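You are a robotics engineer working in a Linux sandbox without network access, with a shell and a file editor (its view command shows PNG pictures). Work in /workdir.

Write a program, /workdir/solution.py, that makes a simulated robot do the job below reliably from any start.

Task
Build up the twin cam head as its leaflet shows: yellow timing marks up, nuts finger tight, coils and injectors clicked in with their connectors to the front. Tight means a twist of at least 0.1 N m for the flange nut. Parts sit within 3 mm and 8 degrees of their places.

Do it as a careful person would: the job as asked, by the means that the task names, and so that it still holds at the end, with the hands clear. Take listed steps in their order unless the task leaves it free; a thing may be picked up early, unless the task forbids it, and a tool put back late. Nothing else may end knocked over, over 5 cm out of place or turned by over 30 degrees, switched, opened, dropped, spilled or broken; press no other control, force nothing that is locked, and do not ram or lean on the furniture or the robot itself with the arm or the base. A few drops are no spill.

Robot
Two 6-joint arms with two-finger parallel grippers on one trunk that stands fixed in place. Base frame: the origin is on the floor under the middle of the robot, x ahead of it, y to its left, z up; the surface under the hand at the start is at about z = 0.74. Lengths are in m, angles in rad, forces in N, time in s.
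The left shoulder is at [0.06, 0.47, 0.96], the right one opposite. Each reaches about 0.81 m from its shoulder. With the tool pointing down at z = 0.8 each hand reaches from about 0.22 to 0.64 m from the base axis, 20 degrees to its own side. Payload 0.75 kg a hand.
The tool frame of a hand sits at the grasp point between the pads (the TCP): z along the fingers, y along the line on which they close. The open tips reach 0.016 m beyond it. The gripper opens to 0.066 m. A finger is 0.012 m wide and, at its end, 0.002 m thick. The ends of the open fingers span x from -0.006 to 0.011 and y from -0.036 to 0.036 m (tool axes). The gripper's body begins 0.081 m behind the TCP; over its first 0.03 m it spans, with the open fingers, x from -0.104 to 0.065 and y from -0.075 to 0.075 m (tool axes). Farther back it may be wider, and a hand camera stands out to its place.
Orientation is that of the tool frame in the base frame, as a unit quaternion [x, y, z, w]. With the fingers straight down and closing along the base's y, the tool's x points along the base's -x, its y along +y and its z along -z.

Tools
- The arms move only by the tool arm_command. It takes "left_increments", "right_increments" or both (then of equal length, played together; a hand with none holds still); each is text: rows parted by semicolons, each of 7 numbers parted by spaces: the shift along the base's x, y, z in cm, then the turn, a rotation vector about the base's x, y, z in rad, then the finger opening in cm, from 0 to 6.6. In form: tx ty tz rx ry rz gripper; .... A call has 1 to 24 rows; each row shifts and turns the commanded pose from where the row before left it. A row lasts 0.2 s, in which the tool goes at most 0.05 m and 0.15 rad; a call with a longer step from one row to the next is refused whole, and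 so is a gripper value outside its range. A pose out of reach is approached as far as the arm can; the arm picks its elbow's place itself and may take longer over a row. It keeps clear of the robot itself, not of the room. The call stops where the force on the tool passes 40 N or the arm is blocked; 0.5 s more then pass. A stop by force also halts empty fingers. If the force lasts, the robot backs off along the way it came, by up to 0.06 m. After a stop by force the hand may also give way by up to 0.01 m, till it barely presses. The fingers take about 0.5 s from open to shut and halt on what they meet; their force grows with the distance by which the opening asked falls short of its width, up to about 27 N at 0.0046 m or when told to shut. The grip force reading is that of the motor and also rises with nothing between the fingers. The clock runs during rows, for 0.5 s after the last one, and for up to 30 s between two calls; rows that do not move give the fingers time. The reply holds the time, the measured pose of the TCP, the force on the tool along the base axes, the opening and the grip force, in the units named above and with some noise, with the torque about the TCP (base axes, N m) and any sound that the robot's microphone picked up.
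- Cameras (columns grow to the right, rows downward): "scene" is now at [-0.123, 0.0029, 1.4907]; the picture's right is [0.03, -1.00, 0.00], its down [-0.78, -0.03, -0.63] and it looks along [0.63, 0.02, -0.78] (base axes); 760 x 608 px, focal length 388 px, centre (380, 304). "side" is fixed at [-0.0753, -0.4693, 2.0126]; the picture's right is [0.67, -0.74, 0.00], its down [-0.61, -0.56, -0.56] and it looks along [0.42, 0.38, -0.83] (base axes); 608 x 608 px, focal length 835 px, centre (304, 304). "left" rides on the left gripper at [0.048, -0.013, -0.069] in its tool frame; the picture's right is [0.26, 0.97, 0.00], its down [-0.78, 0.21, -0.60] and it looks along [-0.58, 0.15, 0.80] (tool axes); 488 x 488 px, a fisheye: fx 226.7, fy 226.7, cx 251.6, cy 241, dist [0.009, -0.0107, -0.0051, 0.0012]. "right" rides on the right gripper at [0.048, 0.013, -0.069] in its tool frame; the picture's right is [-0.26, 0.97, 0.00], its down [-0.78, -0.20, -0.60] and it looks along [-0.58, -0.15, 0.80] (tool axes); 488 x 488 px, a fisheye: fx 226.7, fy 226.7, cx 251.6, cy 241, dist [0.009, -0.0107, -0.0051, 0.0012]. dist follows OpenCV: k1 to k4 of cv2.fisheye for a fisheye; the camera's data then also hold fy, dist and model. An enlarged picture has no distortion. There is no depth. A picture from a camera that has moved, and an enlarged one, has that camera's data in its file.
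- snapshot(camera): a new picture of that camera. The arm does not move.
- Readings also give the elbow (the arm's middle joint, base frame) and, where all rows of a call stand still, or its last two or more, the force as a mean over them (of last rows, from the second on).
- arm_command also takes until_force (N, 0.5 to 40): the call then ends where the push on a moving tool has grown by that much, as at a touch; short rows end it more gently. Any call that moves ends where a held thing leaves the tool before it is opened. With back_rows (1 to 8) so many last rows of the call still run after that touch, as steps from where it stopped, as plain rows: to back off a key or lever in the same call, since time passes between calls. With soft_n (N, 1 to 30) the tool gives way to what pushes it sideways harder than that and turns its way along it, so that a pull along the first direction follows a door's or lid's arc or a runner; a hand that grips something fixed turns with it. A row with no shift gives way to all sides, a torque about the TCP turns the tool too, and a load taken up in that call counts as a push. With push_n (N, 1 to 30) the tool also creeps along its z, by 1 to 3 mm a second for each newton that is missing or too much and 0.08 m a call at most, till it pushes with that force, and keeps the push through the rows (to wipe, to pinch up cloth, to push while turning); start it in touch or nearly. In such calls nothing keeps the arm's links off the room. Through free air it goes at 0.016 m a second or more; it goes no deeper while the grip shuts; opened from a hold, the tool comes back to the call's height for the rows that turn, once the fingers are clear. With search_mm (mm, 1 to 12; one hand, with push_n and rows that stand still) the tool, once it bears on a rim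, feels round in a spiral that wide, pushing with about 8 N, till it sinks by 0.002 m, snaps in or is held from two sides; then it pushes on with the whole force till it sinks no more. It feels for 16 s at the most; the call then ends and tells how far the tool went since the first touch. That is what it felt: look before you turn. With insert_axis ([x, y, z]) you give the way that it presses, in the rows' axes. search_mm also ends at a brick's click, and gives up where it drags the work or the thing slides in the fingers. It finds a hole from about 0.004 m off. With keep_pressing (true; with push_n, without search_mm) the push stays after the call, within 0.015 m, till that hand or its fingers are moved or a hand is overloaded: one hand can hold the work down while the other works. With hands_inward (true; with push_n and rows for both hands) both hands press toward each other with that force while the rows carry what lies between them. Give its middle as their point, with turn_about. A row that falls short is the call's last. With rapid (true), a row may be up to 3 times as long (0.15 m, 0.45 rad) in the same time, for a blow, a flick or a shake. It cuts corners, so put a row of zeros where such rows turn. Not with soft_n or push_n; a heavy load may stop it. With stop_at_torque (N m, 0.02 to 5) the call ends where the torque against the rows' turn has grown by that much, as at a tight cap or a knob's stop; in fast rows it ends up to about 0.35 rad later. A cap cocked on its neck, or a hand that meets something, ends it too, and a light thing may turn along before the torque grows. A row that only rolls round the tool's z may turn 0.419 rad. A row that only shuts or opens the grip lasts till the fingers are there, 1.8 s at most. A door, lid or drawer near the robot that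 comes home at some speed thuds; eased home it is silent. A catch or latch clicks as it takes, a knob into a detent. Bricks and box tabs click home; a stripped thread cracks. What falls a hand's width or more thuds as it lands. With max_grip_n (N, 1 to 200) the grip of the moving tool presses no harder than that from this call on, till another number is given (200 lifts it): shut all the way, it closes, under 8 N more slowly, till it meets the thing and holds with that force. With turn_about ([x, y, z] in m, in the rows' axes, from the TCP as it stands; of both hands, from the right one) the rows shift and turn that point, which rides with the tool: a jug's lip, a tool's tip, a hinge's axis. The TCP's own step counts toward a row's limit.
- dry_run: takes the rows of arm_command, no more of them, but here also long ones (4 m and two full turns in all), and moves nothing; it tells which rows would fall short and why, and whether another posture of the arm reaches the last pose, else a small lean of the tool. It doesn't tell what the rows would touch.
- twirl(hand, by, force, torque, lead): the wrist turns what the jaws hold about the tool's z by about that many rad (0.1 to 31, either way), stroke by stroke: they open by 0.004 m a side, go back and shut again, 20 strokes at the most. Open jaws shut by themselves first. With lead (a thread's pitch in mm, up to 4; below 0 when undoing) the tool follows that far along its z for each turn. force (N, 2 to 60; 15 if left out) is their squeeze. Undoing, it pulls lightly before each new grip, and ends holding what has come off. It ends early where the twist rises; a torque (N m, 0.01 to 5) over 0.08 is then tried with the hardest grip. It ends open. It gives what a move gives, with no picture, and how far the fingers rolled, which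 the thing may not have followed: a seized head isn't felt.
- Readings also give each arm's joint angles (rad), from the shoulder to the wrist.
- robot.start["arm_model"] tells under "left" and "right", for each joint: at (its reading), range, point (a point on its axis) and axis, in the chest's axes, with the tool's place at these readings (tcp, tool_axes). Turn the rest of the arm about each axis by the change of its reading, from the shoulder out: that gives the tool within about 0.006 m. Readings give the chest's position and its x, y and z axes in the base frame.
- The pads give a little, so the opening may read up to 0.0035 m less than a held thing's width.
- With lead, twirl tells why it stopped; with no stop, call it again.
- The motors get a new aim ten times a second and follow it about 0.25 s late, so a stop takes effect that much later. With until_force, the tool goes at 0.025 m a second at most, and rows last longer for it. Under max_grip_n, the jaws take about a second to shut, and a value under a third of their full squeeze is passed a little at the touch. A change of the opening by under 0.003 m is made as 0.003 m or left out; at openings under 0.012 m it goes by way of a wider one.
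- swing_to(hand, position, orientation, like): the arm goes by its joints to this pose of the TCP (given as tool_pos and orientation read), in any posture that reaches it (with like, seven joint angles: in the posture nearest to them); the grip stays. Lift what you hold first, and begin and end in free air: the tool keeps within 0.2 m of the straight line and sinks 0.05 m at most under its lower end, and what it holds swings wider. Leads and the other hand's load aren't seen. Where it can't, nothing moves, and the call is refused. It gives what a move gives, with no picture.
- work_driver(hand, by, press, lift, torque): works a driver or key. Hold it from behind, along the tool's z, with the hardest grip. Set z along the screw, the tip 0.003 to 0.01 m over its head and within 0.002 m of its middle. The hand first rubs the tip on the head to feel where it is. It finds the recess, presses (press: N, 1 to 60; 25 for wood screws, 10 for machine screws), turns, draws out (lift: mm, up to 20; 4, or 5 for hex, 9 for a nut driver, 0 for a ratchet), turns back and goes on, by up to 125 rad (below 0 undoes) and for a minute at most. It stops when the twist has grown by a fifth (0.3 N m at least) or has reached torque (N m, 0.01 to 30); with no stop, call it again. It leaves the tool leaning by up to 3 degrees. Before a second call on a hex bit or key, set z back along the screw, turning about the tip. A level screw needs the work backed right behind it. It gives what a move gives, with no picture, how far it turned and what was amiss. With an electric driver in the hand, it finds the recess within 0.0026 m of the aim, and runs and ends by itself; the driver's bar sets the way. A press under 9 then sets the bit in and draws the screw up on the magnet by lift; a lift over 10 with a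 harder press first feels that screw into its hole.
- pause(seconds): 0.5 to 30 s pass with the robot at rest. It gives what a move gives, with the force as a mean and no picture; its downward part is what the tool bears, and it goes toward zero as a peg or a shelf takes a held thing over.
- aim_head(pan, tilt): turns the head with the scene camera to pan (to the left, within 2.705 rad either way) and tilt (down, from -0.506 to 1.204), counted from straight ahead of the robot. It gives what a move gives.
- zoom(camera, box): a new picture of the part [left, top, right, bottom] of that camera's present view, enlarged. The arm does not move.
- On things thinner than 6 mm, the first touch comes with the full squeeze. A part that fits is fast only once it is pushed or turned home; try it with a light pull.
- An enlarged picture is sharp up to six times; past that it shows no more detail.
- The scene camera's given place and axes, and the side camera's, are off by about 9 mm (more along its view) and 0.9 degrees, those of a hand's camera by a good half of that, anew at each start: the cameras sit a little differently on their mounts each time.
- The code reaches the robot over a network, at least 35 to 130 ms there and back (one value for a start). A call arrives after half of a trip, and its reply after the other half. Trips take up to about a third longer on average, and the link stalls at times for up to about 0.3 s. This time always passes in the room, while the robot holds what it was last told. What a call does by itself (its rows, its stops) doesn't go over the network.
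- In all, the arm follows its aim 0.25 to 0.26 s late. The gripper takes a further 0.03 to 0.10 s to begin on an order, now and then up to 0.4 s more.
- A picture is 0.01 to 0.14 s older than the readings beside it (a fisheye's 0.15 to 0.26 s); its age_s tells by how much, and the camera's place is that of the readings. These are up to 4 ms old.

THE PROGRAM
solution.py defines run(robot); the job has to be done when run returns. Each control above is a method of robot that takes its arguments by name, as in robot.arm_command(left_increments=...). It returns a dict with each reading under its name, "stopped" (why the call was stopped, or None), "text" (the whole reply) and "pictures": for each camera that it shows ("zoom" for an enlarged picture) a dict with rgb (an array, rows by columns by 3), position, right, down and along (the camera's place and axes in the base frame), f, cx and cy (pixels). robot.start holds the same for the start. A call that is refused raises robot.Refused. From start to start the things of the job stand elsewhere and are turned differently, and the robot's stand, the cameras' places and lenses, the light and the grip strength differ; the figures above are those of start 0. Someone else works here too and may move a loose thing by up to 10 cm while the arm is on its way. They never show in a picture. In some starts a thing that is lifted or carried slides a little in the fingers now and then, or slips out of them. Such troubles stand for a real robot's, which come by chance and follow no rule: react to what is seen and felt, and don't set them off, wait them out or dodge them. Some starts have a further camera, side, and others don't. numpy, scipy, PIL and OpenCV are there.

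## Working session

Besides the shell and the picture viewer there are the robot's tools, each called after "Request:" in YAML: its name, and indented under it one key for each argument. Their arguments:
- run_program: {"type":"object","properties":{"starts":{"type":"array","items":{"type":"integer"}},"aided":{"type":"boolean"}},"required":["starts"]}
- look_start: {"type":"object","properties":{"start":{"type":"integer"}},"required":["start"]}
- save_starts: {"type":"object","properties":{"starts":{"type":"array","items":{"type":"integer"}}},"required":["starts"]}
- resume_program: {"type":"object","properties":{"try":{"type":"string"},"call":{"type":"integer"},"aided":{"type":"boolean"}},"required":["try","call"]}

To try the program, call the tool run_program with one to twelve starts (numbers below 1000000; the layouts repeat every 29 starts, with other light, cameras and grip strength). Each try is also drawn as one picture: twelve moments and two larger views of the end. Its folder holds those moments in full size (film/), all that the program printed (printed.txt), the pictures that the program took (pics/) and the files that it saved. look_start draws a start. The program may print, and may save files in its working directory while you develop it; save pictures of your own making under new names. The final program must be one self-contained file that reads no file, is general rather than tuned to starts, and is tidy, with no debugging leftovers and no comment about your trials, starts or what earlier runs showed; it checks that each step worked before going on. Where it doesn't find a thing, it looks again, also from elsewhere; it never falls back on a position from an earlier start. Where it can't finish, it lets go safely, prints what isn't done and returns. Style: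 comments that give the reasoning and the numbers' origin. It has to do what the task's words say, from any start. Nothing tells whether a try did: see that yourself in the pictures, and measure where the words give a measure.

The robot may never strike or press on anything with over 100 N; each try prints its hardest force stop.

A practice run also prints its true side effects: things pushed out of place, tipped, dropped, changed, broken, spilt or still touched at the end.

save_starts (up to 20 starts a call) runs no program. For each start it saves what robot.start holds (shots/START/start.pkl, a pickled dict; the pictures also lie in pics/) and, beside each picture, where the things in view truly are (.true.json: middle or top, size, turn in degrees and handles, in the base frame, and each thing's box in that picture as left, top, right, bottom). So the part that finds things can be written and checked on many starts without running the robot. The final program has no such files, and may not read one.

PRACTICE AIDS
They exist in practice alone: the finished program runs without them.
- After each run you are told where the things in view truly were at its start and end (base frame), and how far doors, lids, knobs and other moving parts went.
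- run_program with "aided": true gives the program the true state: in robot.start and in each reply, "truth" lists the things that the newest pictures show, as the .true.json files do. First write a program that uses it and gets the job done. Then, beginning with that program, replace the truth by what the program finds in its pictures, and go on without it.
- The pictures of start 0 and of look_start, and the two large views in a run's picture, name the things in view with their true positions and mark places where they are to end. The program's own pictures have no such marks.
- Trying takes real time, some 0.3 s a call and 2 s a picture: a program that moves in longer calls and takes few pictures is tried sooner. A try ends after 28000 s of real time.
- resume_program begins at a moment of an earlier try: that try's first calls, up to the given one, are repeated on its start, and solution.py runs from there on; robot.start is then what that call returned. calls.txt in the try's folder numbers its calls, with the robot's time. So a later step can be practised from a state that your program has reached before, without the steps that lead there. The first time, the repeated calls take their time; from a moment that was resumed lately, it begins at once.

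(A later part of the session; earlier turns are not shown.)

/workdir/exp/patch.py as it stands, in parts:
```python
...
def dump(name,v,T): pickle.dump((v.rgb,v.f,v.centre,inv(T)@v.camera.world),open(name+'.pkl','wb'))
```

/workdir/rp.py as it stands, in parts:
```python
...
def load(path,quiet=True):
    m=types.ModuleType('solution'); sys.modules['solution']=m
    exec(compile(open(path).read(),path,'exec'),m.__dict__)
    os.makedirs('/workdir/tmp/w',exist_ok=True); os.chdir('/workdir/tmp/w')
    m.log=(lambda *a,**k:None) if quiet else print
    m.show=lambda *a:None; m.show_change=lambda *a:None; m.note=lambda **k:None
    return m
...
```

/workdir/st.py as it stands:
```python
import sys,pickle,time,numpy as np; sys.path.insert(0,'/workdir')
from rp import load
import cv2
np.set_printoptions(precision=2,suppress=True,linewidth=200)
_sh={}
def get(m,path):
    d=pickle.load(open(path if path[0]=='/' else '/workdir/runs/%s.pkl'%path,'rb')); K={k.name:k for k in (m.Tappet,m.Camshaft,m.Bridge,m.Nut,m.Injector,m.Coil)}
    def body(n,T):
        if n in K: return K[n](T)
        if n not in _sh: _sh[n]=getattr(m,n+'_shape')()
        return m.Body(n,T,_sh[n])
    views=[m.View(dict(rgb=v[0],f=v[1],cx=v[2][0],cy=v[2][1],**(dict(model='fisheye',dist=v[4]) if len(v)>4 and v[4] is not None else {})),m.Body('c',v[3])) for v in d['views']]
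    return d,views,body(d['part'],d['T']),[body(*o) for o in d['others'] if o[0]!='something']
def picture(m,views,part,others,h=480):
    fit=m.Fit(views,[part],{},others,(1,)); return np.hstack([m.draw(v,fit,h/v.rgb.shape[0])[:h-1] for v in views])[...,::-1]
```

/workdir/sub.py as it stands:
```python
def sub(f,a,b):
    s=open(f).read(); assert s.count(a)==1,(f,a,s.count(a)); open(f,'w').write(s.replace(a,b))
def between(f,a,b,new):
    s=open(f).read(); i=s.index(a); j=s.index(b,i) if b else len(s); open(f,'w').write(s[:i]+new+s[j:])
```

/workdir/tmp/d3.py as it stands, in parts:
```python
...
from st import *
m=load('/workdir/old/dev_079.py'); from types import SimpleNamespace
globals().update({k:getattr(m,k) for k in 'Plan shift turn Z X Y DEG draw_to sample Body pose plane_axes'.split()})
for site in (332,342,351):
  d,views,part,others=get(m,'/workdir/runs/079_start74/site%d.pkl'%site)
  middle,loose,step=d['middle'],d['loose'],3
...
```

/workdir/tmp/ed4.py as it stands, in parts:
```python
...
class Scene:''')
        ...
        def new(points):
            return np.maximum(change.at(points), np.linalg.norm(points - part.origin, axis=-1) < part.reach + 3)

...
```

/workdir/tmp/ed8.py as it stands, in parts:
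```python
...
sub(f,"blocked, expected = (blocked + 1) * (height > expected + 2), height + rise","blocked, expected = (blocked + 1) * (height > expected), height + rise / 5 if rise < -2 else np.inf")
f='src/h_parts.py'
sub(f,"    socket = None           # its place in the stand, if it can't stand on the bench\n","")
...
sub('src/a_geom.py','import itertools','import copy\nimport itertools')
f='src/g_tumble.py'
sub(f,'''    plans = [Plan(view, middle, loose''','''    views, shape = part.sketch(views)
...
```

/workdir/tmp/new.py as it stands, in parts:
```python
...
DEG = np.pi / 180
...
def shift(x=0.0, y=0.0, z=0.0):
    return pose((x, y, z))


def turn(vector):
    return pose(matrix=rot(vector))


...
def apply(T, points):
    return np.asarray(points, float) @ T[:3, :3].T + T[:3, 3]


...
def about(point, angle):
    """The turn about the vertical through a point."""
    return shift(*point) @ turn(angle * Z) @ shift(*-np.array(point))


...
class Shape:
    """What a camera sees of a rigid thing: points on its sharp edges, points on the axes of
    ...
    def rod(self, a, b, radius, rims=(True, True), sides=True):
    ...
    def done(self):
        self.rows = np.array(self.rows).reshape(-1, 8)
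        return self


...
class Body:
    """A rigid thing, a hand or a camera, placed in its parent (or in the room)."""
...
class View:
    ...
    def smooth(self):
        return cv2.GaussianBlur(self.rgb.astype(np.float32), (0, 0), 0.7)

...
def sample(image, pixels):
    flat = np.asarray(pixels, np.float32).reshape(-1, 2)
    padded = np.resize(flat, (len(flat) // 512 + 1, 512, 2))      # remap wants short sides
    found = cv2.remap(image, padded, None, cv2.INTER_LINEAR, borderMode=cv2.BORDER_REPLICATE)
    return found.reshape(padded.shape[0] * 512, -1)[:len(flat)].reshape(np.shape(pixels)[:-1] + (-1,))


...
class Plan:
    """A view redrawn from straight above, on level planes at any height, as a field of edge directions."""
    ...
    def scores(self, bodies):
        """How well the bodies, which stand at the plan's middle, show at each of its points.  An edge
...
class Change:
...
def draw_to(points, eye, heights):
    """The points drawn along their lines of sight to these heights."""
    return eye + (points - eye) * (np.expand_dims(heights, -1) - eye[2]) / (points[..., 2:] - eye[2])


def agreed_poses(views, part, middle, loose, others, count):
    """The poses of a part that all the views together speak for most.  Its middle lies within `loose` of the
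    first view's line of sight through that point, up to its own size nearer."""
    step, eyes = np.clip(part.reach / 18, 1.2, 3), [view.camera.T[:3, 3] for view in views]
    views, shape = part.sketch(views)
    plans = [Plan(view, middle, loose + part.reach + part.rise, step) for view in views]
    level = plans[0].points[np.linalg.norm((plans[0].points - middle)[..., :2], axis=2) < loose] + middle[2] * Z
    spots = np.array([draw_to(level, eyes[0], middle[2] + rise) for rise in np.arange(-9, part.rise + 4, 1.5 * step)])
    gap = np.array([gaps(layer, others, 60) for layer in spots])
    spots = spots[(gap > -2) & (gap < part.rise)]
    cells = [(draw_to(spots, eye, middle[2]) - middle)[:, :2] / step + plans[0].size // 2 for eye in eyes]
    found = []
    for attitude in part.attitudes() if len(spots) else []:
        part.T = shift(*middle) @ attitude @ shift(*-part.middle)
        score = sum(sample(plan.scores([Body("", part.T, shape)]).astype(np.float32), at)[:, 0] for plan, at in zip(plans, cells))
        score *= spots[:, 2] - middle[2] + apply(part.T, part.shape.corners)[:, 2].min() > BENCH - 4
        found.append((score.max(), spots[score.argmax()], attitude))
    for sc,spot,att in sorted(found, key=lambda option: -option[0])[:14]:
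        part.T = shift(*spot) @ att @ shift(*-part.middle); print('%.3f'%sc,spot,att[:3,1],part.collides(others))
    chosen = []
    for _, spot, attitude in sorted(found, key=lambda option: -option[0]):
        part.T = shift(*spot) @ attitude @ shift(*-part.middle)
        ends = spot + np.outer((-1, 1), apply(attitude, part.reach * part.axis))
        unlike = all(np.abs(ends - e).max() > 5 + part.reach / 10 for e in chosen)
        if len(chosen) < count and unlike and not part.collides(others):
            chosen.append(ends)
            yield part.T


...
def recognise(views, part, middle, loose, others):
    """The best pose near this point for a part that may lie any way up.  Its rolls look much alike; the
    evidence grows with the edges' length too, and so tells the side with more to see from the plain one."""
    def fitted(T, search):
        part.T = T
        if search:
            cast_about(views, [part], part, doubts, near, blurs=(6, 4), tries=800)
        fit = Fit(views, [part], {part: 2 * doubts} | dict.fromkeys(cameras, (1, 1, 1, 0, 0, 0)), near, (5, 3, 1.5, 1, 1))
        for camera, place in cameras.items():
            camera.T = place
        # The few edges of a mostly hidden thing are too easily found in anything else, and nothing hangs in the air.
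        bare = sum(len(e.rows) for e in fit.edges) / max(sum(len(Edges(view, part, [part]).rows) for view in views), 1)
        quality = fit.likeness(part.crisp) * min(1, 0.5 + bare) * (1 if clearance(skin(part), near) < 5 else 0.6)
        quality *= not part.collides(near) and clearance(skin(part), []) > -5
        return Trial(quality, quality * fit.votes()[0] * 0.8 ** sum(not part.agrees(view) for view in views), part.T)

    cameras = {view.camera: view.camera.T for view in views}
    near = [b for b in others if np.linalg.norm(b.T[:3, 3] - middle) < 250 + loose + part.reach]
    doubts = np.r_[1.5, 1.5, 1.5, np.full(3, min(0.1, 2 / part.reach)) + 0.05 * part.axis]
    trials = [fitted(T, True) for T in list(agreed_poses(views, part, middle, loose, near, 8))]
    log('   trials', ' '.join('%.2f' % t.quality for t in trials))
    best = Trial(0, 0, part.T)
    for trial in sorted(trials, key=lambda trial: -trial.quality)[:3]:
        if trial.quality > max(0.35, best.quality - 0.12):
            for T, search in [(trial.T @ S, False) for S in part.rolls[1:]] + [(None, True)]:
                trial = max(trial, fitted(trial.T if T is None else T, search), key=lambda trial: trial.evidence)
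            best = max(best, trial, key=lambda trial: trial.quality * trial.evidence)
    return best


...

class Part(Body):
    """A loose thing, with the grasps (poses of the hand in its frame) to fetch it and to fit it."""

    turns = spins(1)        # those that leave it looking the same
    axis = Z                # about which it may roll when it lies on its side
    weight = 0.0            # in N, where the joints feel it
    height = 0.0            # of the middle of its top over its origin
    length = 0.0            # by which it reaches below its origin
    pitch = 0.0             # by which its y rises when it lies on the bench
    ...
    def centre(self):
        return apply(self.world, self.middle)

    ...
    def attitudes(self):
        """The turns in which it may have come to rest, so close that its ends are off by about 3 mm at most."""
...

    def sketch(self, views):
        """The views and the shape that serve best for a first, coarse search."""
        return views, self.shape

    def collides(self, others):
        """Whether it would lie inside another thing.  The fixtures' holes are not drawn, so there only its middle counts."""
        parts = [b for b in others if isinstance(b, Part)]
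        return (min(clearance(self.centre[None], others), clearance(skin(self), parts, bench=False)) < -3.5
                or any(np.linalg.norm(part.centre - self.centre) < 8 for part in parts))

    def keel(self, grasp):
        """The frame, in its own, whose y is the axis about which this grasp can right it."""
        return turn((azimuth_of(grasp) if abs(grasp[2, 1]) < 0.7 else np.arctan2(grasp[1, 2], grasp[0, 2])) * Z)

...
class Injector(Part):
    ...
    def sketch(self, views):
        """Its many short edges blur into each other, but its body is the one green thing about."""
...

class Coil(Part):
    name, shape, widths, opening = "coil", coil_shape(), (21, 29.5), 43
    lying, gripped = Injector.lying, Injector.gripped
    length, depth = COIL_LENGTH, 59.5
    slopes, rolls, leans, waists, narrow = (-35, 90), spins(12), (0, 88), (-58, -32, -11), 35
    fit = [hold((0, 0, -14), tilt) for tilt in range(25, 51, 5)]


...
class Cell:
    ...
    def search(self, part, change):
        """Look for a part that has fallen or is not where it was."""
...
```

```bash
cd /workdir && nproc; free -g | head -2; grep -h "LOST" runs/0{6[6-9],7[0-9]}_*/log.txt | awk '{print $2}' | sort | uniq -c; ls -d runs/0{6[6-9],7[0-9]}_*/log.txt | wc -l; grep "FOUND camshaft\|not found camshaft" runs/*/log.txt | cut -c1-130 | awk '{k=$1$2$3; if(!(k in s)){print; s[k]=1}}'; python3 - <<'E'
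import glob,pickle,collections
L=[]
for f in sorted(glob.glob('/workdir/runs/*/site*.pkl')):
    try: d=pickle.load(open(f,'rb'))
    except Exception as e: continue
    if d['part']=='camshaft' and len(d['views'])>1: L.append(f)
print(collections.Counter(f.split('/')[3] for f in L)); pickle.dump(L,open('/workdir/tmp/camsites.pkl','wb'))
E
```

```text
2
               total        used        free      shared  buff/cache   available
Mem:               3           0           3           0           0           3
      3 bridge
      9 camshaft
      1 coil
      2 injector
      3 nut
      9 tappet
58
runs/052_start1/log.txt:  [v106]  FOUND camshaft 0.76 False [342.31   1.73 766.84] z [ 0.33 -0.1   0.94] ('v107', array([338.,   3
runs/052_start1/log.txt:  [v113]  FOUND camshaft 0.85 False [ 693.65 -185.68  772.11] z [ 0.98  0.   -0.18] ('v114', array([ 690.,
runs/052_start1/log.txt:  [v123]  FOUND camshaft 0.87 False [ 692.2  -183.49  767.73] z [ 0.72  0.01 -0.69] ('v124', array([ 688.,
runs/052_start1/log.txt:  [v127]  FOUND camshaft 0.80 False [422.91 -20.81 766.84] z [ 0.3  -0.17  0.94] ('v128', array([418., -19
runs/052_start4/log.txt:  [v086]  FOUND camshaft 0.84 False [ 632.85 -184.79  779.12] z [ 0.65 -0.01  0.76] ('v087', array([ 624.,
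runs/052_start4/log.txt:  [v096]  FOUND camshaft 0.82 False [ 631.07 -184.09  779.89] z [ 0.32 -0.    0.95] ('v097', array([ 622.,
runs/052_start4/log.txt:  [v106]  FOUND camshaft 0.75 False [ 695.55 -184.2   779.54] z [ 0.87 -0.01  0.5 ] ('v107', array([ 687.,
runs/052_start4/log.txt:  [v119]  not found camshaft 0.50 False [339.3   -4.8  768.47] z [ 0.98 -0.01  0.17] ('v120', array([329.,
runs/052_start4/log.txt:  [v121]  not found camshaft 0.50 False [339.3   -4.8  768.47] z [ 0.98 -0.01  0.17] ('v122', array([329.,
runs/052_start4/log.txt:  [v123]  not found camshaft 0.50 False [339.3   -4.8  768.47] z [ 0.98 -0.01  0.17] ('v124', array([329.,
runs/052_start4/log.txt:  [v126]  not found camshaft 0.50 False [339.3   -4.8  768.47] z [ 0.98 -0.01  0.17] ('v127', array([329.,
runs/052_start4/log.txt:  [v128]  not found camshaft 0.50 False [339.3   -4.8  768.47] z [ 0.98 -0.01  0.17] ('v129', array([329.,
runs/052_start4/log.txt:  [v130]  FOUND camshaft 0.51 False [315.12  88.57 754.56] z [-0.64  0.01 -0.76] ('v131', array([303.,  88
runs/052_start4/log.txt:  [v135]  not found camshaft 0.50 False [315.12  88.57 754.56] z [-0.64  0.01 -0.76] ('v136', array([303.,
runs/052_start4/log.txt:  [v137]  not found camshaft 0.50 False [315.12  88.57 754.56] z [-0.64  0.01 -0.76] ('v138', array([303.,
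runs/052_start4/log.txt:  [v139]  not found camshaft 0.50 False [315.12  88.57 754.56] z [-0.64  0.01 -0.76] ('v140', array([303.,
runs/052_start4/log.txt:  [v143]  not found camshaft 0.50 False [315.12  88.57 754.56] z [-0.64  0.01 -0.76] ('v144', array([303.,
runs/052_start4/log.txt:  [v145]  not found camshaft 0.50 False [315.12  88.57 754.56] z [-0.64  0.01 -0.76] ('v146', array([303.,
runs/052_start4/log.txt:  [v147]  not found camshaft 0.50 False [315.12  88.57 754.56] z [-0.64  0.01 -0.76] ('v148', array([303.,
runs/052_start4/log.txt:  [v151]  not found camshaft 0.50 False [315.12  88.57 754.56] z [-0.64  0.01 -0.76] ('v152', array([303.,
runs/052_start4/log.txt:  [v153]  not found camshaft 0.50 False [315.12  88.57 754.56] z [-0.64  0.01 -0.76] ('v154', array([303.,
runs/052_start4/log.txt:  [v155]  not found camshaft 0.50 False [315.12  88.57 754.56] z [-0.64  0.01 -0.76] ('v156', array([303.,
runs/052_start4/log.txt:  [v159]  not found camshaft 0.50 False [315.12  88.57 754.56] z [-0.64  0.01 -0.76] ('v160', array([303.,
runs/052_start4/log.txt:  [v161]  not found camshaft 0.50 False [315.12  88.57 754.56] z [-0.64  0.01 -0.76] ('v162', array([303.,
runs/052_start4/log.txt:  [v163]  not found camshaft 0.50 False [315.12  88.57 754.56] z [-0.64  0.01 -0.76] ('v164', array([303.,
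runs/052_start7/log.txt:  [v098]  not found camshaft 0.50 False [338.97   3.33 767.65] z [ 0.   -0.07  1.  ] ('v099', array([347.,
runs/052_start7/log.txt:  [v100]  not found camshaft 0.50 False [338.97   3.33 767.65] z [ 0.   -0.07  1.  ] ('v101', array([347.,
runs/052_start7/log.txt:  [v102]  FOUND camshaft 0.72 False [249.28   4.4  753.31] z [ 0.31  0.15 -0.94] ('v103', array([257.,  -1
runs/052_start7/log.txt:  [v112]  not found camshaft 0.50 False [248.66   4.65 753.76] z [ 0.26  0.14 -0.96] ('v113', array([256.,
runs/052_start7/log.txt:  [v114]  not found camshaft 0.50 False [248.66   4.65 753.76] z [ 0.26  0.14 -0.96] ('v115', array([256.,
runs/052_start7/log.txt:  [v116]  FOUND camshaft 0.79 True [208.3   -2.25 766.43] z [0.53 0.   0.85] ('v117', array([216.,  -7., 7
runs/052_start7/log.txt:  [v120]  not found camshaft 0.50 False [208.3   -2.25 766.43] z [0.53 0.   0.85] ('v121', array([216.,  -
runs/052_start7/log.txt:  [v122]  not found camshaft 0.50 False [208.3   -2.25 766.43] z [0.53 0.   0.85] ('v123', array([216.,  -
runs/052_start7/log.txt:  [v126]  not found camshaft 0.50 False [208.3   -2.25 766.43] z [0.53 0.   0.85] ('v127', array([216.,  -
runs/052_start7/log.txt:  [v128]  not found camshaft 0.50 False [208.3   -2.25 766.43] z [0.53 0.   0.85] ('v129', array([216.,  -
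runs/052_start7/log.txt:  [v132]  not found camshaft 0.50 False [208.3   -2.25 766.43] z [0.53 0.   0.85] ('v133', array([216.,  -
runs/052_start7/log.txt:  [v134]  not found camshaft 0.50 False [208.3   -2.25 766.43] z [0.53 0.   0.85] ('v135', array([216.,  -
runs/052_start7/log.txt:  [v138]  not found camshaft 0.50 False [208.3   -2.25 766.43] z [0.53 0.   0.85] ('v139', array([216.,  -
runs/052_start7/log.txt:  [v140]  not found camshaft 0.50 False [208.3   -2.25 766.43] z [0.53 0.   0.85] ('v141', array([216.,  -
runs/052_start7/log.txt:  [v144]  not found camshaft 0.50 False [208.3   -2.25 766.43] z [0.53 0.   0.85] ('v145', array([216.,  -
runs/052_start7/log.txt:  [v146]  not found camshaft 0.50 False [208.3   -2.25 766.43] z [0.53 0.   0.85] ('v147', array([216.,  -
runs/052_start9/log.txt:  [v094]  not found camshaft 0.50 False [323.31   0.21 767.91] z [ 0.1  -0.04  0.99] ('v095', array([324.,
runs/052_start9/log.txt:  [v096]  not found camshaft 0.50 False [323.31   0.21 767.91] z [ 0.1  -0.04  0.99] ('v097', array([324.,
runs/052_start9/log.txt:  [v098]  FOUND camshaft 0.59 True [247.56 -15.2  753.1 ] z [-0.34 -0.09 -0.94] ('v099', array([248., -17.
runs/052_start9/log.txt:  [v111]  not found camshaft 0.50 False [248.38 -14.84 752.39] z [ 0.03  0.08 -1.  ] ('v112', array([249.,
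runs/052_start9/log.txt:  [v113]  not found camshaft 0.50 False [248.38 -14.84 752.39] z [ 0.03  0.08 -1.  ] ('v114', array([249.,
runs/052_start9/log.txt:  [v115]  not found camshaft 0.50 False [248.38 -14.84 752.39] z [ 0.03  0.08 -1.  ] ('v116', array([249.,
runs/052_start9/log.txt:  [v118]  not found camshaft 0.50 False [248.38 -14.84 752.39] z [ 0.03  0.08 -1.  ] ('v119', array([249.,
runs/052_start9/log.txt:  [v120]  not found camshaft 0.50 False [248.38 -14.84 752.39] z [ 0.03  0.08 -1.  ] ('v121', array([249.,
runs/052_start9/log.txt:  [v122]  not found camshaft 0.50 False [248.38 -14.84 752.39] z [ 0.03  0.08 -1.  ] ('v123', array([249.,
runs/052_start9/log.txt:  [v125]  not found camshaft 0.50 False [248.38 -14.84 752.39] z [ 0.03  0.08 -1.  ] ('v126', array([249.,
runs/052_start9/log.txt:  [v127]  not found camshaft 0.50 False [248.38 -14.84 752.39] z [ 0.03  0.08 -1.  ] ('v128', array([249.,
runs/052_start9/log.txt:  [v129]  not found camshaft 0.50 False [248.38 -14.84 752.39] z [ 0.03  0.08 -1.  ] ('v130', array([249.,
runs/052_start9/log.txt:  [v132]  not found camshaft 0.50 False [248.38 -14.84 752.39] z [ 0.03  0.08 -1.  ] ('v133', array([249.,
runs/052_start9/log.txt:  [v134]  not found camshaft 0.50 False [248.38 -14.84 752.39] z [ 0.03  0.08 -1.  ] ('v135', array([249.,
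runs/052_start9/log.txt:  [v136]  not found camshaft 0.50 False [248.38 -14.84 752.39] z [ 0.03  0.08 -1.  ] ('v137', array([249.,
runs/052_start9/log.txt:  [v139]  not found camshaft 0.50 False [248.38 -14.84 752.39] z [ 0.03  0.08 -1.  ] ('v140', array([249.,
runs/052_start9/log.txt:  [v141]  not found camshaft 0.50 False [248.38 -14.84 752.39] z [ 0.03  0.08 -1.  ] ('v142', array([249.,
runs/052_start9/log.txt:  [v143]  not found camshaft 0.50 False [248.38 -14.84 752.39] z [ 0.03  0.08 -1.  ] ('v144', array([249.,
runs/053_start30/log.txt:  [v027]  FOUND camshaft 0.78 True [ 603.11 -167.48  787.48] z [0.67 0.01 0.74] ('v028', array([ 610., -1
runs/053_start30/log.txt:  [v029]  FOUND camshaft 0.80 True [ 601.73 -166.92  789.  ] z [0.7  0.01 0.72] ('v030', array([ 609., -1
runs/053_start30/log.txt:  [v033]  FOUND camshaft 0.84 False [342.24   0.92 767.23] z [ 0.34 -0.07  0.94] ('v034', array([352., -1
runs/053_start30/log.txt:  not found camshaft 0.50 False [453.02 179.64 774.07] z [0.02 0.   1.  ] ('v041', array([466., 164., 774
runs/053_start30/log.txt:  [v042]  FOUND camshaft 0.87 False [393.96 128.02 753.31] z [ 0.33  0.1  -0.94] ('v043', array([406., 11
runs/053_start30/log.txt:  [v046]  FOUND camshaft 0.73 True [390.9  344.55 763.96] z [0.96 0.28 0.08] ('v047', array([407., 330., 
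runs/053_start30/log.txt:  FOUND camshaft 0.73 True [390.9  344.55 763.96] z [0.96 0.28 0.08] ('v048', array([407., 330., 764.]), 
runs/055_start30/log.txt:  [v105]  FOUND camshaft 0.83 False [336.16  -2.14 767.13] z [-0.27 -0.07  0.96] ('v106', array([346., -1
runs/055_start30/log.txt:  not found camshaft 0.00 False [483.02 150.53 784.61] z [0.32 0.07 0.95] ('v120', array([495., 134., 785
runs/055_start31/log.txt:  [v040]  FOUND camshaft 0.70 False [294.52   0.94 767.08] z [ 0.01 -0.07  1.  ] ('v041', array([289.,  1
runs/055_start34/log.txt:  [v040]  FOUND camshaft 0.81 True [ 457.73 -156.31  771.2 ] z [ 0.05 -0.09  0.99] ('v041', array([ 463.,
runs/063_start58/log.txt:  FOUND camshaft 0.84 True [ 627.95 -173.09  780.86] z [-0.  0.  1.] ('v004', array([ 619., -181.,  781.]
runs/063_start59/log.txt:  FOUND camshaft 0.76 True [344.68  12.47 767.54] z [ 0.22 -0.11  0.97] ('v007', array([351.,   6., 768.]
runs/063_start62/log.txt:  not found camshaft 0.00 True [ 685.9  -177.47  779.91] z [ 0.02 -0.    1.  ] ('v016', array([ 683., -18
runs/063_start62/log.txt:  FOUND camshaft 0.81 True [ 691.53 -176.1   777.3 ] z [0.85 0.   0.53] ('v019', array([ 689., -181.,  77
runs/063_start63/log.txt:  FOUND camshaft 0.78 True [ 631.3  -173.06  778.41] z [ 0.77 -0.    0.63] ('v004', array([ 624., -182., 
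runs/063_start68/log.txt:  not found camshaft 0.00 True [ 692.59 -174.38  780.94] z [-0.03  0.    1.  ] ('v014', array([ 683., -18
runs/063_start68/log.txt:  FOUND camshaft 0.84 True [ 705.87 -171.95  782.68] z [0.91 0.1  0.4 ] ('v017', array([ 697., -180.,  78
runs/063_start69/log.txt:  FOUND camshaft 0.82 True [ 448.21 -131.42  774.32] z [ 0.5  -0.    0.87] ('v009', array([ 456., -131., 
runs/063_start70/log.txt:  FOUND camshaft 0.78 True [ 485.49 -173.    771.99] z [0.7  0.   0.72] ('v009', array([ 475., -181.,  77
runs/063_start70/log.txt:  not found camshaft 0.00 True [ 693.18 -171.18  779.4 ] z [ 0.   -0.01  1.  ] ('v043', array([ 683., -18
runs/064_start100/log.txt:  FOUND camshaft 0.83 True [ 691.51 -187.86  780.82] z [-0. -0.  1.] ('v034', array([ 683., -183.,  781.
runs/064_start30/log.txt:  FOUND camshaft 0.83 False [340.98  -1.48 767.28] z [ 0.   -0.07  1.  ] ('v037', array([351., -15., 767.
runs/064_start91/log.txt:  FOUND camshaft 0.81 True [ 673.65 -175.55  781.1 ] z [-0.02 -0.    1.  ] ('v034', array([ 683., -180., 
runs/065_start34/log.txt:  FOUND camshaft 0.80 True [263.02  -2.81 753.66] z [-0.39 -0.02 -0.92] ('v037', array([267.,  -4., 754.]
runs/066_start34/log.txt:  FOUND camshaft 0.77 True [323.1    8.94 766.02] z [-0.58 -0.02  0.81] 
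runs/066_start93/log.txt:  FOUND camshaft 0.78 True [ 538.29 -171.7   765.9 ] z [-0.7   0.02  0.71] 
runs/068_start128/log.txt:  FOUND camshaft 0.82 True [332.61  10.19 767.24] z [-0.32  0.    0.95] 
runs/071_start18/log.txt:  FOUND camshaft 0.80 True [340.37 -21.68 765.84] z [-0.63 -0.05  0.78] 
runs/076_start16/log.txt:  FOUND camshaft 0.80 True [410.3   -3.77 766.35] z [-0.65  0.1   0.75] ('v057', array([420.,  -5., 766.]
runs/076_start24/log.txt:  FOUND camshaft 0.78 True [343.74 -41.37 766.42] z [-0.54  0.09  0.84] ('v038', array([329., -40., 766.]
runs/076_start25/log.txt:  FOUND camshaft 0.74 True [283.7   64.46 766.93] z [0.34 0.05 0.94] ('v037', array([291.,  72., 767.]), 
runs/076_start26/log.txt:  FOUND camshaft 0.80 True [284.59  21.19 766.86] z [ 0.44 -0.07  0.89] ('v044', array([291.,  21., 767.]
runs/078_start105/log.txt:  FOUND camshaft 0.79 True [308.88   9.31 767.35] z [ 0.31 -0.07  0.95] 
runs/078_start44/log.txt:  FOUND camshaft 0.81 True [285.14  22.57 766.38] z [0.34 0.05 0.94] 
runs/078_start50/log.txt:  FOUND camshaft 0.78 True [406.44 -14.15 754.03] z [-0.47  0.07 -0.88] 
runs/078_start53/log.txt:  FOUND camshaft 0.80 True [282.56   1.98 766.7 ] z [0.33 0.05 0.94] 
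runs/078_start55/log.txt:  FOUND camshaft 0.83 True [ 465.36 -180.62  754.31] z [-0.29  0.03 -0.96] 
runs/078_start83/log.txt:  FOUND camshaft 0.72 True [286.52  32.13 767.36] z [-0.06  0.04  1.  ] 
runs/079_start73/log.txt:  FOUND camshaft 0.78 True [285.48 -77.88 767.82] z [ 0.45 -0.07  0.89] 
runs/079_start74/log.txt:  not found camshaft 0.00 True [ 545.44 -187.58  771.19] z [ 0.53 -0.03  0.85] 
Counter({'079_start74': 62, '078_start55': 5, '076_start16': 2, '078_start50': 2, '076_start24': 1, '076_start25': 1, '076_start26': 1, '078_start105': 1, '078_start44': 1, '078_start53': 1, '078_start83': 1, '079_start73': 1})
```

```bash
cd /workdir && python3 - <<'E'
from sub import *
f='src/g_tumble.py'
sub(f,'''    step, eyes = np.clip(part.reach / 18, 1.2, 3), [view.camera.T[:3, 3] for view in views]
    views, shape = part.sketch(views)
''','''    views, shapes = zip(*[sketch for view in views for sketch in part.sketches(view)])
    step, eyes = np.clip(part.reach / 18, 1.2, 3), [view.camera.T[:3, 3] for view in views]
''')
sub(f,'''        score = sum(sample(plan.scores([Body("", part.T, shape)]).astype(np.float32), at)[:, 0] for plan, at in zip(plans, cells))
''','''        score = sum(sample(plan.scores([Body("", part.T, shape)]).astype(np.float32), at)[:, 0]
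                    for plan, shape, at in zip(plans, shapes, cells))
''')
sub(f,"and not part.collides(others):\n            chosen","and not part.collides(others, 3 + part.reach / 15):\n            chosen")
sub(f,"not part.collides(near) and","not part.collides(near, 3.5) and")
sub(f,'''    trials = [fitted(T, True) for T in list(agreed_poses(views, part, middle, loose, near, 8))]
''','''    poses = list(agreed_poses(views, part, middle, loose, near, 8))
    poses += [T @ S for T in poses[:2] for S in part.rolls[3::3]]       # far from its true roll a camshaft does not fit at all
    trials = [fitted(T, True) for T in poses]
''')
f='src/h_parts.py'
sub(f,'''    def sketch(self, views):
        """The views and the shape that serve best for a first, coarse search."""
        return views, self.shape

    def collides(self, others):
        """Whether it would lie inside another thing.  The fixtures' holes are not drawn, so there only its middle counts."""
''','''    def sketches(self, view):
        """The versions of this view, each with a shape, that serve best for a first, coarse search."""
        return [(view, self.shape)]

    def collides(self, others, depth):
        """Whether it would lie that deep in another thing.  The fixtures' holes are not drawn, so there only its middle counts."""
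''')
sub(f,"parts, bench=False)) < -3.5","parts, bench=False)) < -depth")
between(f,'    def sketch(self, views):\n        """Its many','\n\nclass Coil','''    def sketches(self, view):
        """Its many short edges blur into each other, but its body is the one green thing about."""
        return [coloured_rod(view, 1, 0.08, -45.4 * Z, -11.8 * Z, 8.85)]
''')
sub(f,'''class Part(Body):''','''def coloured_rod(view, channel, share, *rod):
    """The view with only what has that share more of one colour than of the others, and a plain rod."""
    view, shape = copy.copy(view), Shape(2)
    own, others = view.smooth[..., [channel]], np.delete(view.smooth, channel, 2).max(2, keepdims=True)
    view.smooth = np.repeat(np.clip(1000 * ((own - others) / (own + 15) - share), 0, 150), 3, 2)
    shape.rod(*rod)
    return view, shape.done()


class Part(Body):''')
sub(f,'''    def keel(self, grasp):
        return np.eye(4)
''','''    def sketches(self, view):
        """Its coloured band tells where it is, and the rest which way it lies.  The bench is reddish by a quarter."""
        channel, share = (0, 0.45) if self.side > 0 else (2, 0.2)
        return [coloured_rod(view, channel, share, -11 * Y, 11 * Y, 10.5), (view, self.shape)]

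    def keel(self, grasp):
        return np.eye(4)
''')
E
grep -n "collides" src/*.py | cut -c1-100; cat src/[a-y]_*.py exp/base.py exp/full.py logwrap.py > tmp/new.py
cat > tmp/d4.py <<'E'
import sys; sys.path.insert(0,'/workdir')
from st import *
m=load(sys.argv[1]); k=int(sys.argv[2])
L=pickle.load(open('/workdir/tmp/camsites.pkl','rb')); L=[f for f in L if '079_start74' not in f]+['/workdir/runs/079_start74/site%d.pkl'%n for n in (332,342,351,361,420,449,572)]
for f in L[k::2]:
    d,views,part,others=get(m,f); part.side=1 if any(b.name=='camshaft' and b.T[2,3]>840 for b in others) else -1
    out=[]; m.log=lambda *a,**k: out.append(a[1]); 
    t=time.time(); tr=m.recognise(views,part,d['middle'],d['loose'],others); part.T=tr.T
    print(f[14:-4],part.side,d['middle'].round(),round(d['loose']),'-> %.2f'%tr.quality,part.centre.round(),part.T[:3,2],'%.0fs'%(time.time()-t),out[0].replace('0.','')[:60] if out else '',flush=True)
E
cat rp.py | head -20; (OMP_NUM_THREADS=1 python3 tmp/d4.py /workdir/tmp/new.py 0 > tmp/o1.txt 2>&1 &  OMP_NUM_THREADS=1 python3 tmp/d4.py /workdir/tmp/new.py 1 > tmp/o2.txt 2>&1; wait); sort tmp/o1.txt tmp/o2.txt
```

```text
src/g_tumble.py:53:        if len(chosen) < count and unlike and not part.collides(others, 3 + part.
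src/g_tumble.py:74:        quality *= not part.collides(near, 3.5) and clearance(skin(part), []) > -
src/h_parts.py:109:    def collides(self, others, depth):
"""load(sol) -> namespace ; at(ns,run,ck) -> cell on a Replay"""
import sys,os,types,pickle,numpy as np
sys.path.insert(0,'/workdir')
from replay import Replay
def load(path,quiet=True):
    m=types.ModuleType('solution'); sys.modules['solution']=m
    exec(compile(open(path).read(),path,'exec'),m.__dict__)
    os.makedirs('/workdir/tmp/w',exist_ok=True); os.chdir('/workdir/tmp/w')
    m.log=(lambda *a,**k:None) if quiet else print
    m.show=lambda *a:None; m.show_change=lambda *a:None; m.note=lambda **k:None
    return m
def at(m,run,ck):
    r=Replay(run); r.strict=False
    return m.restore(r,f'/workdir/runs/{run}/ck_{ck}.pkl')
class Refused(Exception): pass
sys.modules['__main__'].Refused=Refused
076_start16/site541 -1 [436. -16. 754.] 69 -> 0.80 [410.  -4. 766.] [-0.65  0.1   0.75] 21s 69 26 00 00 05 00 20 00 00 69 61 68 72 07 09 12 08 15
076_start16/site610 -1 [383. 358. 754.] 73 -> 0.81 [370. 345. 766.] [-0.62 -0.06  0.78] 17s 51 04 00 00 07 01 00 00 00 47 49 48 77 00 12 05 00 00
076_start24/site404 1 [359. -40. 754.] 51 -> 0.78 [344. -41. 766.] [-0.54  0.09  0.84] 17s 67 04 05 40 00 11 08 01 27 00 56 30 74 05 00 00 04 06
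076_start25/site411 1 [279.  72. 754.] 56 -> 0.74 [284.  65. 767.] [0.35 0.05 0.94] 18s 68 00 40 08 26 64 00 00 66 63 62 63 63 00 00 02 03 00
076_start26/site504 1 [291.  25. 754.] 58 -> 0.80 [285.  21. 767.] [ 0.45 -0.07  0.89] 18s 74 68 10 26 14 03 00 00 76 00 70 72 70 66 65 66 67 57
078_start105/site424 1 [316.  12. 754.] 56 -> 0.79 [309.   9. 767.] [ 0.3  -0.07  0.95] 17s 67 75 02 00 00 22 05 00 62 57 58 64 48 71 00 68 69 67
078_start44/site1401 1 [266.  37. 754.] 58 -> 0.81 [285.  23. 766.] [0.34 0.05 0.94] 14s 66 00 08 02 09 04 00 00 71 00 62 59 58 22 00 00 05 00
078_start50/site381 -1 [414.  -9. 754.] 59 -> 0.78 [406. -14. 754.] [-0.47  0.07 -0.88] 18s 68 30 39 41 00 48 12 00 00 62 77 72 61 35 00 30 15 25
078_start50/site417 -1 [414. 352. 754.] 74 -> 0.82 [398. 340. 766.] [-0.56 -0.04  0.83] 17s 53 00 00 03 00 03 00 00 00 00 46 47 73 00 00 00 00 00
078_start53/site427 1 [267.  15. 754.] 56 -> 0.80 [283.   2. 767.] [0.33 0.05 0.94] 17s 73 07 00 07 02 69 71 00 70 52 58 46 48 00 00 06 04 00
078_start55/site1037 1 [307.  48. 754.] 59 -> 0.83 [297.  42. 768.] [ 0.22 -0.07  0.97] 18s 83 50 06 00 18 00 02 00 76 00 74 75 72 36 18 27 39 36
078_start55/site796 -1 [ 466. -177.  754.] 48 -> 0.84 [ 465. -181.  754.] [-0.28  0.03 -0.96] 17s 04 66 00 00 03 00 00 00 56 00 83 02 39 53 54 83 72 43
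078_start55/site906 -1 [315.  39. 754.] 38 -> 0.76 [306.  39. 764.] [-0.65  0.51  0.56] 13s 00 42 01 00 00 00 00 01 00 00 00 00 00 43 59 41 62 76
078_start55/site925 -1 [348.  99. 754.] 49 -> 0.80 [341.  93. 753.] [ 0.42 -0.19 -0.89] 16s 55 00 03 00 00 02 09 00 00 76 73 00 00 00 00 00 00 00
078_start55/site963 -1 [361. 346. 754.] 77 -> 0.82 [373. 337. 766.] [0.53 0.11 0.84] 18s 71 18 06 37 01 02 66 00 79 00 68 72 69 00 00 21 31 18
078_start83/site438 1 [319.  10. 754.] 35 -> 0.00 [286.  32. 768.] [-0.45 -0.42  0.78] 12s 00 00 00 00 00 00 00 00 00 00 00 00 00 00 00 00 00 00
079_start73/site426 1 [293. -76. 754.] 55 -> 0.78 [285. -78. 768.] [ 0.45 -0.07  0.89] 16s 71 08 02 00 03 00 00 00 71 31 60 54 44 20 09 08 00 10
079_start74/site332 -1 [ 545. -188.  771.] 20 -> 0.00 [ 498. -162.  807.] [-0.43  0.73  0.53] 10s 00 00 00 00 00 00 00 00 00 00 00 00 00 00 00 00 00 00
079_start74/site342 -1 [ 494. -158.  754.] 70 -> 0.84 [ 493. -193.  756.] [-0.72 -0.07 -0.69] 15s 00 36 03 00 00 00 00 00 00 00 00 00 00 00 31 58 83 01
079_start74/site351 -1 [ 618. -196.  754.] 52 -> 0.00 [ 591. -157.  786.] [-0.85  0.09  0.53] 12s 00 00 00 00 00 00 00 00 00 00 00 00 00 00 00 00 00 00
079_start74/site361 -1 [ 545. -188.  754.] 140 -> 0.80 [ 494. -193.  756.] [-0.71 -0.07 -0.7 ] 20s 31 00 03 00 00 00 00 00 34 00 45 79 24 00 00 00 00 00
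079_start74/site420 -1 [ 494. -158.  754.] 70 -> 0.00 [ 489. -195.  764.] [-0.88 -0.24  0.41] 13s 00 00 00 00 00 00 00 00 00 00 00 00 00 00 00 00 00 00
079_start74/site449 -1 [ 545. -188.  754.] 140 -> 0.00 [ 486. -195.  762.] [-0.9  -0.1   0.43] 18s 00 01 31 00 00 00 00 00 00 00 00 00 00 03 01 01 23 02
079_start74/site572 -1 [ 538. -163.  754.] 70 -> 0.85 [ 493. -193.  756.] [-0.72 -0.07 -0.69] 15s 45 00 00 00 01 00 00 00 45 00 67 84 35 01 00 00 00 00
```

```bash
cd /workdir && cat > tmp/d5.py <<'E'
import sys; sys.path.insert(0,'/workdir')
from st import *
import copy,os
m=load('/workdir/tmp/new.py'); k=int(sys.argv[1])
globals().update({k:getattr(m,k) for k in 'Plan shift turn Z X Y DEG draw_to sample Body pose Shape apply gaps'.split()})
L=pickle.load(open('/workdir/tmp/camsites.pkl','rb')); L=[f for f in L if '079_start74' not in f]+['/workdir/runs/079_start74/site%d.pkl'%n for n in (342,361,420,449,572)]
old=load('/workdir/old/dev_079.py')
def rods(*rs):
    s=Shape(3)
    for r in rs: s.rod(*r[:3],**(r[3] if r[3:] else {}))
    return s.done()
no=dict(rims=(False,False))
plain=rods(*[(s*a*Y,s*b*Y,10.4,no) for s in (-1,1) for a,b in ((0,19.7),(32.3,55.7),(68.3,80),(85,108))],*[((y-6.3)*Y,(y+6.3)*Y,15.5) for y in (-62,-26,26,62)],(118*Y,126*Y,28))
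sil=rods((-120*Y,118*Y,12,no),(118*Y,126*Y,28)); spro=rods((118*Y,126*Y,28))
def mask(v,fn):
    v=copy.copy(v); v.smooth=np.repeat(np.clip(fn(*np.dsplit(v.smooth,3)),0,150),3,2).astype(np.float32); return v
R={}
for f in L[k::2]:
    d,views,part,others=get(m,f); part.side=1 if any(b.name=='camshaft' and b.T[2,3]>840 for b in others) else -1
    if '079_start74' in f: T=shift(499.1,-195,760.7)@turn(9.8*DEG*Z)@turn(4*DEG*X)
    else:
        _,v2,p2,o2=get(old,f); T=old.recognise(v2,p2,d['middle'],d['loose'],o2).T
    middle,loose,step=d['middle'],d['loose'],3
    V=dict(band=[part.sketches(v)[0] for v in views],ord=[(v,part.shape) for v in views],plain=[(v,plain) for v in views],
       sil=[(mask(v,lambda r,g,b:1000*((r-b)/(r+15)-0.15)),sil) for v in views],dark=[(mask(v,lambda r,g,b:3*(80-np.maximum(r,b))),spro) for v in views])
    g=np.arange(-9,10,3); spots=T[:3,3]+(1,3,7)+np.array(np.meshgrid(g,g,1.5*g[1:-1])).reshape(3,-1).T
    atts=list(part.attitudes()); S={}
    for n,sk in V.items():
        plans=[Plan(v,middle,min(loose,80)+part.reach+part.rise,step) for v,_ in sk]; cells=[(draw_to(spots,v.camera.T[:3,3],middle[2])-middle)[:,:2]/step+plans[0].size//2 for v,_ in sk]
        S[n]=np.array([[sample(p.scores([Body("",shift(*middle)@a@shift(*-part.middle),s[1])]).astype(np.float32),c)[:,0] for p,s,c in zip(plans,sk,cells)] for a in atts])
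    err=np.array([np.max([np.linalg.norm(spots+a[:3,:3]@(e*Y-part.middle)-apply(T,e*Y),axis=1) for e in (-110,110)],0) for a in atts])
    R[f]=(S,err,T)
pickle.dump(R,open('/workdir/tmp/d5_%d.pkl'%k,'wb'))
E
(OMP_NUM_THREADS=1 python3 tmp/d5.py 0 &  OMP_NUM_THREADS=1 python3 tmp/d5.py 1; wait); cat > tmp/d6.py <<'E'
import pickle,numpy as np
R={}
for k in (0,1): R|=pickle.load(open('/workdir/tmp/d5_%d.pkl'%k,'rb'))
for W in [dict(band=1,ord=1),dict(band=1,ord=3),dict(ord=1),dict(plain=1),dict(band=1,plain=1),dict(band=1,plain=3),dict(sil=1),dict(band=1,sil=1),dict(band=1,dark=1),dict(band=1,dark=1,plain=1),dict(band=1,dark=1,ord=1),dict(band=1,dark=1,sil=1)]:
    e=[R[f][1].ravel()[np.argmax(sum(w*R[f][0][n].sum(1) for n,w in W.items()))] for f in sorted(R)]
    print(str(W).ljust(40),np.round(e).astype(int))
E
python3 tmp/d6.py
```

```text
{'band': 1, 'ord': 1}                    [  5  66   6   4   8  31   9   4  82   7   8 105  80  64   6  23  62  86
  80  66  80  86]
{'band': 1, 'ord': 3}                    [  3  76   5   4   8   8   6   4   6   7   8 105  80  61   6  23  15  20
  72  72  72  88]
{'ord': 1}                               [  7  74   5   7   8   7   6   4   5   7   7 111  22  22   6  23  15  49
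  16 122  45  16]
{'plain': 1}                             [12  9  7  6 18 10  9  8 19  7 21  7 21 20  8 41 26  4 23  4 23 11]
{'band': 1, 'plain': 1}                  [ 8 62 14  4 24 23  9  8  6  7  5  3  3 64  6 41 12  3  3  3 13  4]
{'band': 1, 'plain': 3}                  [ 8  6  9  6 18 10  9  8  6  7 22  3  3  7  8 41 12  4  4  3  4  4]
{'sil': 1}                               [ 7 10  8  6 10  8  7  8 10  8 12 10  7 12  6 65 11 10  9 10  9  9]
{'band': 1, 'sil': 1}                    [52  4 17  4  4 10  6  8  4  8  5  8  4  3  4 65  7  4  4  4  4  4]
{'band': 1, 'dark': 1}                   [  8   8   9   3  18  17   9   4   7  18  22   3   4   6  21 100  12   3
   3   3   3   8]
{'band': 1, 'dark': 1, 'plain': 1}       [ 8  8  9  3 18 10  9  4  7 18 22  3  8 13 21 96 12  3  3  3  3  8]
{'band': 1, 'dark': 1, 'ord': 1}         [  8   6   9   3  18   5   9   4   6  10   5   3   4   3  21 100  12   3
   3   3   3   8]
{'band': 1, 'dark': 1, 'sil': 1}         [ 8  5 12  3 11 10  9  4  5  8 21  3  5  6  9 16 12  4  4  6  4  4]
```

```bash
cd /workdir && cat > tmp/d6.py <<'E'
import pickle,numpy as np,itertools
np.set_printoptions(linewidth=200)
R={}
for k in (0,1): R|=pickle.load(open('/workdir/tmp/d5_%d.pkl'%k,'rb'))
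N=['band','ord','plain','sil','dark']; S={f:np.array([R[f][0][n].sum(1).ravel() for n in N]) for f in R}; out=[]
for w in itertools.product((0,1),(0,1,2),(0,1,2),(0,1,2),(0,1)):
    if sum(w): e=np.array([R[f][1].ravel()[np.argmax(np.array(w)@S[f])] for f in sorted(R)]); out.append((np.minimum(e,20).mean(),w,e.round().astype(int)))
for o in sorted(out,key=lambda o:o[0])[:8]+[o for o in out if o[1] in((1,1,0,1,0),(1,1,0,1,1),(0,1,0,1,0))]: print('%.1f'%o[0],*o[1:])
E
python3 tmp/d6.py; ls runs/078_start83/*find_cam*; python3 -c "
import cv2,glob
im=cv2.imread(glob.glob('/workdir/runs/078_start83/*find_cam*')[0]); cv2.imwrite('/workdir/tmp/b.jpg',cv2.resize(im,None,fx=.55,fy=.55,interpolation=cv2.INTER_AREA))"
```

```text
5.3 (1, 2, 0, 2, 0) [ 7  4  8  4  4  5  6  8  4  4  5  3  3  3  4 72  7  4  4  4  4  4]
5.4 (1, 1, 0, 2, 0) [ 7  4  8  4  4  5  6  8  4  4  5  3  4  3  4 64  7  4  4  4  4  4]
5.4 (0, 2, 0, 1, 0) [ 7  6  8  4  3  4  6  8  4  4  5  3  5  3  4 22  7  4  4  4  4  4]
5.5 (1, 2, 0, 2, 1) [ 8  4  8  4  4 10  6  4  4  3  5  3  5  3  4 72  7  4  4  4  4  4]
5.6 (1, 2, 2, 1, 0) [ 8  4  4  4  4 10  6  8  4  7  5  3  4  3  4 72  7  4  4  4  4  4]
5.6 (0, 2, 1, 1, 0) [ 7  6  7  4  4  4  6  8  6  7  5  3  5  3  4 72  7  4  4  4  4  4]
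5.7 (1, 2, 0, 1, 0) [ 4  4 17  4  3  4  6  8  4  7  4  3  4  3  4 22  7  4  4  4  4  4]
5.7 (1, 2, 1, 2, 0) [ 8  4  8  4  4 10  6  8  4  4  5  3  4  3  4 72  7  4  4  4  4  4]
5.8 (0, 1, 0, 1, 0) [ 7  6  8  4  4  5  6  7  4  4  5  3  7  5  4 72  7  4  4  4  4  8]
6.0 (1, 1, 0, 1, 0) [10  4 17  4  4  5  6  8  4  7  4  3  4  3  4 72  7  4  4  4  4  4]
6.8 (1, 1, 0, 1, 1) [ 8  4 12  3 18 10  9  4  4  6  5  3  4  3  9 15 12  4  4  4  4  4]
runs/078_start83/v039_find_camshaft.jpg
```

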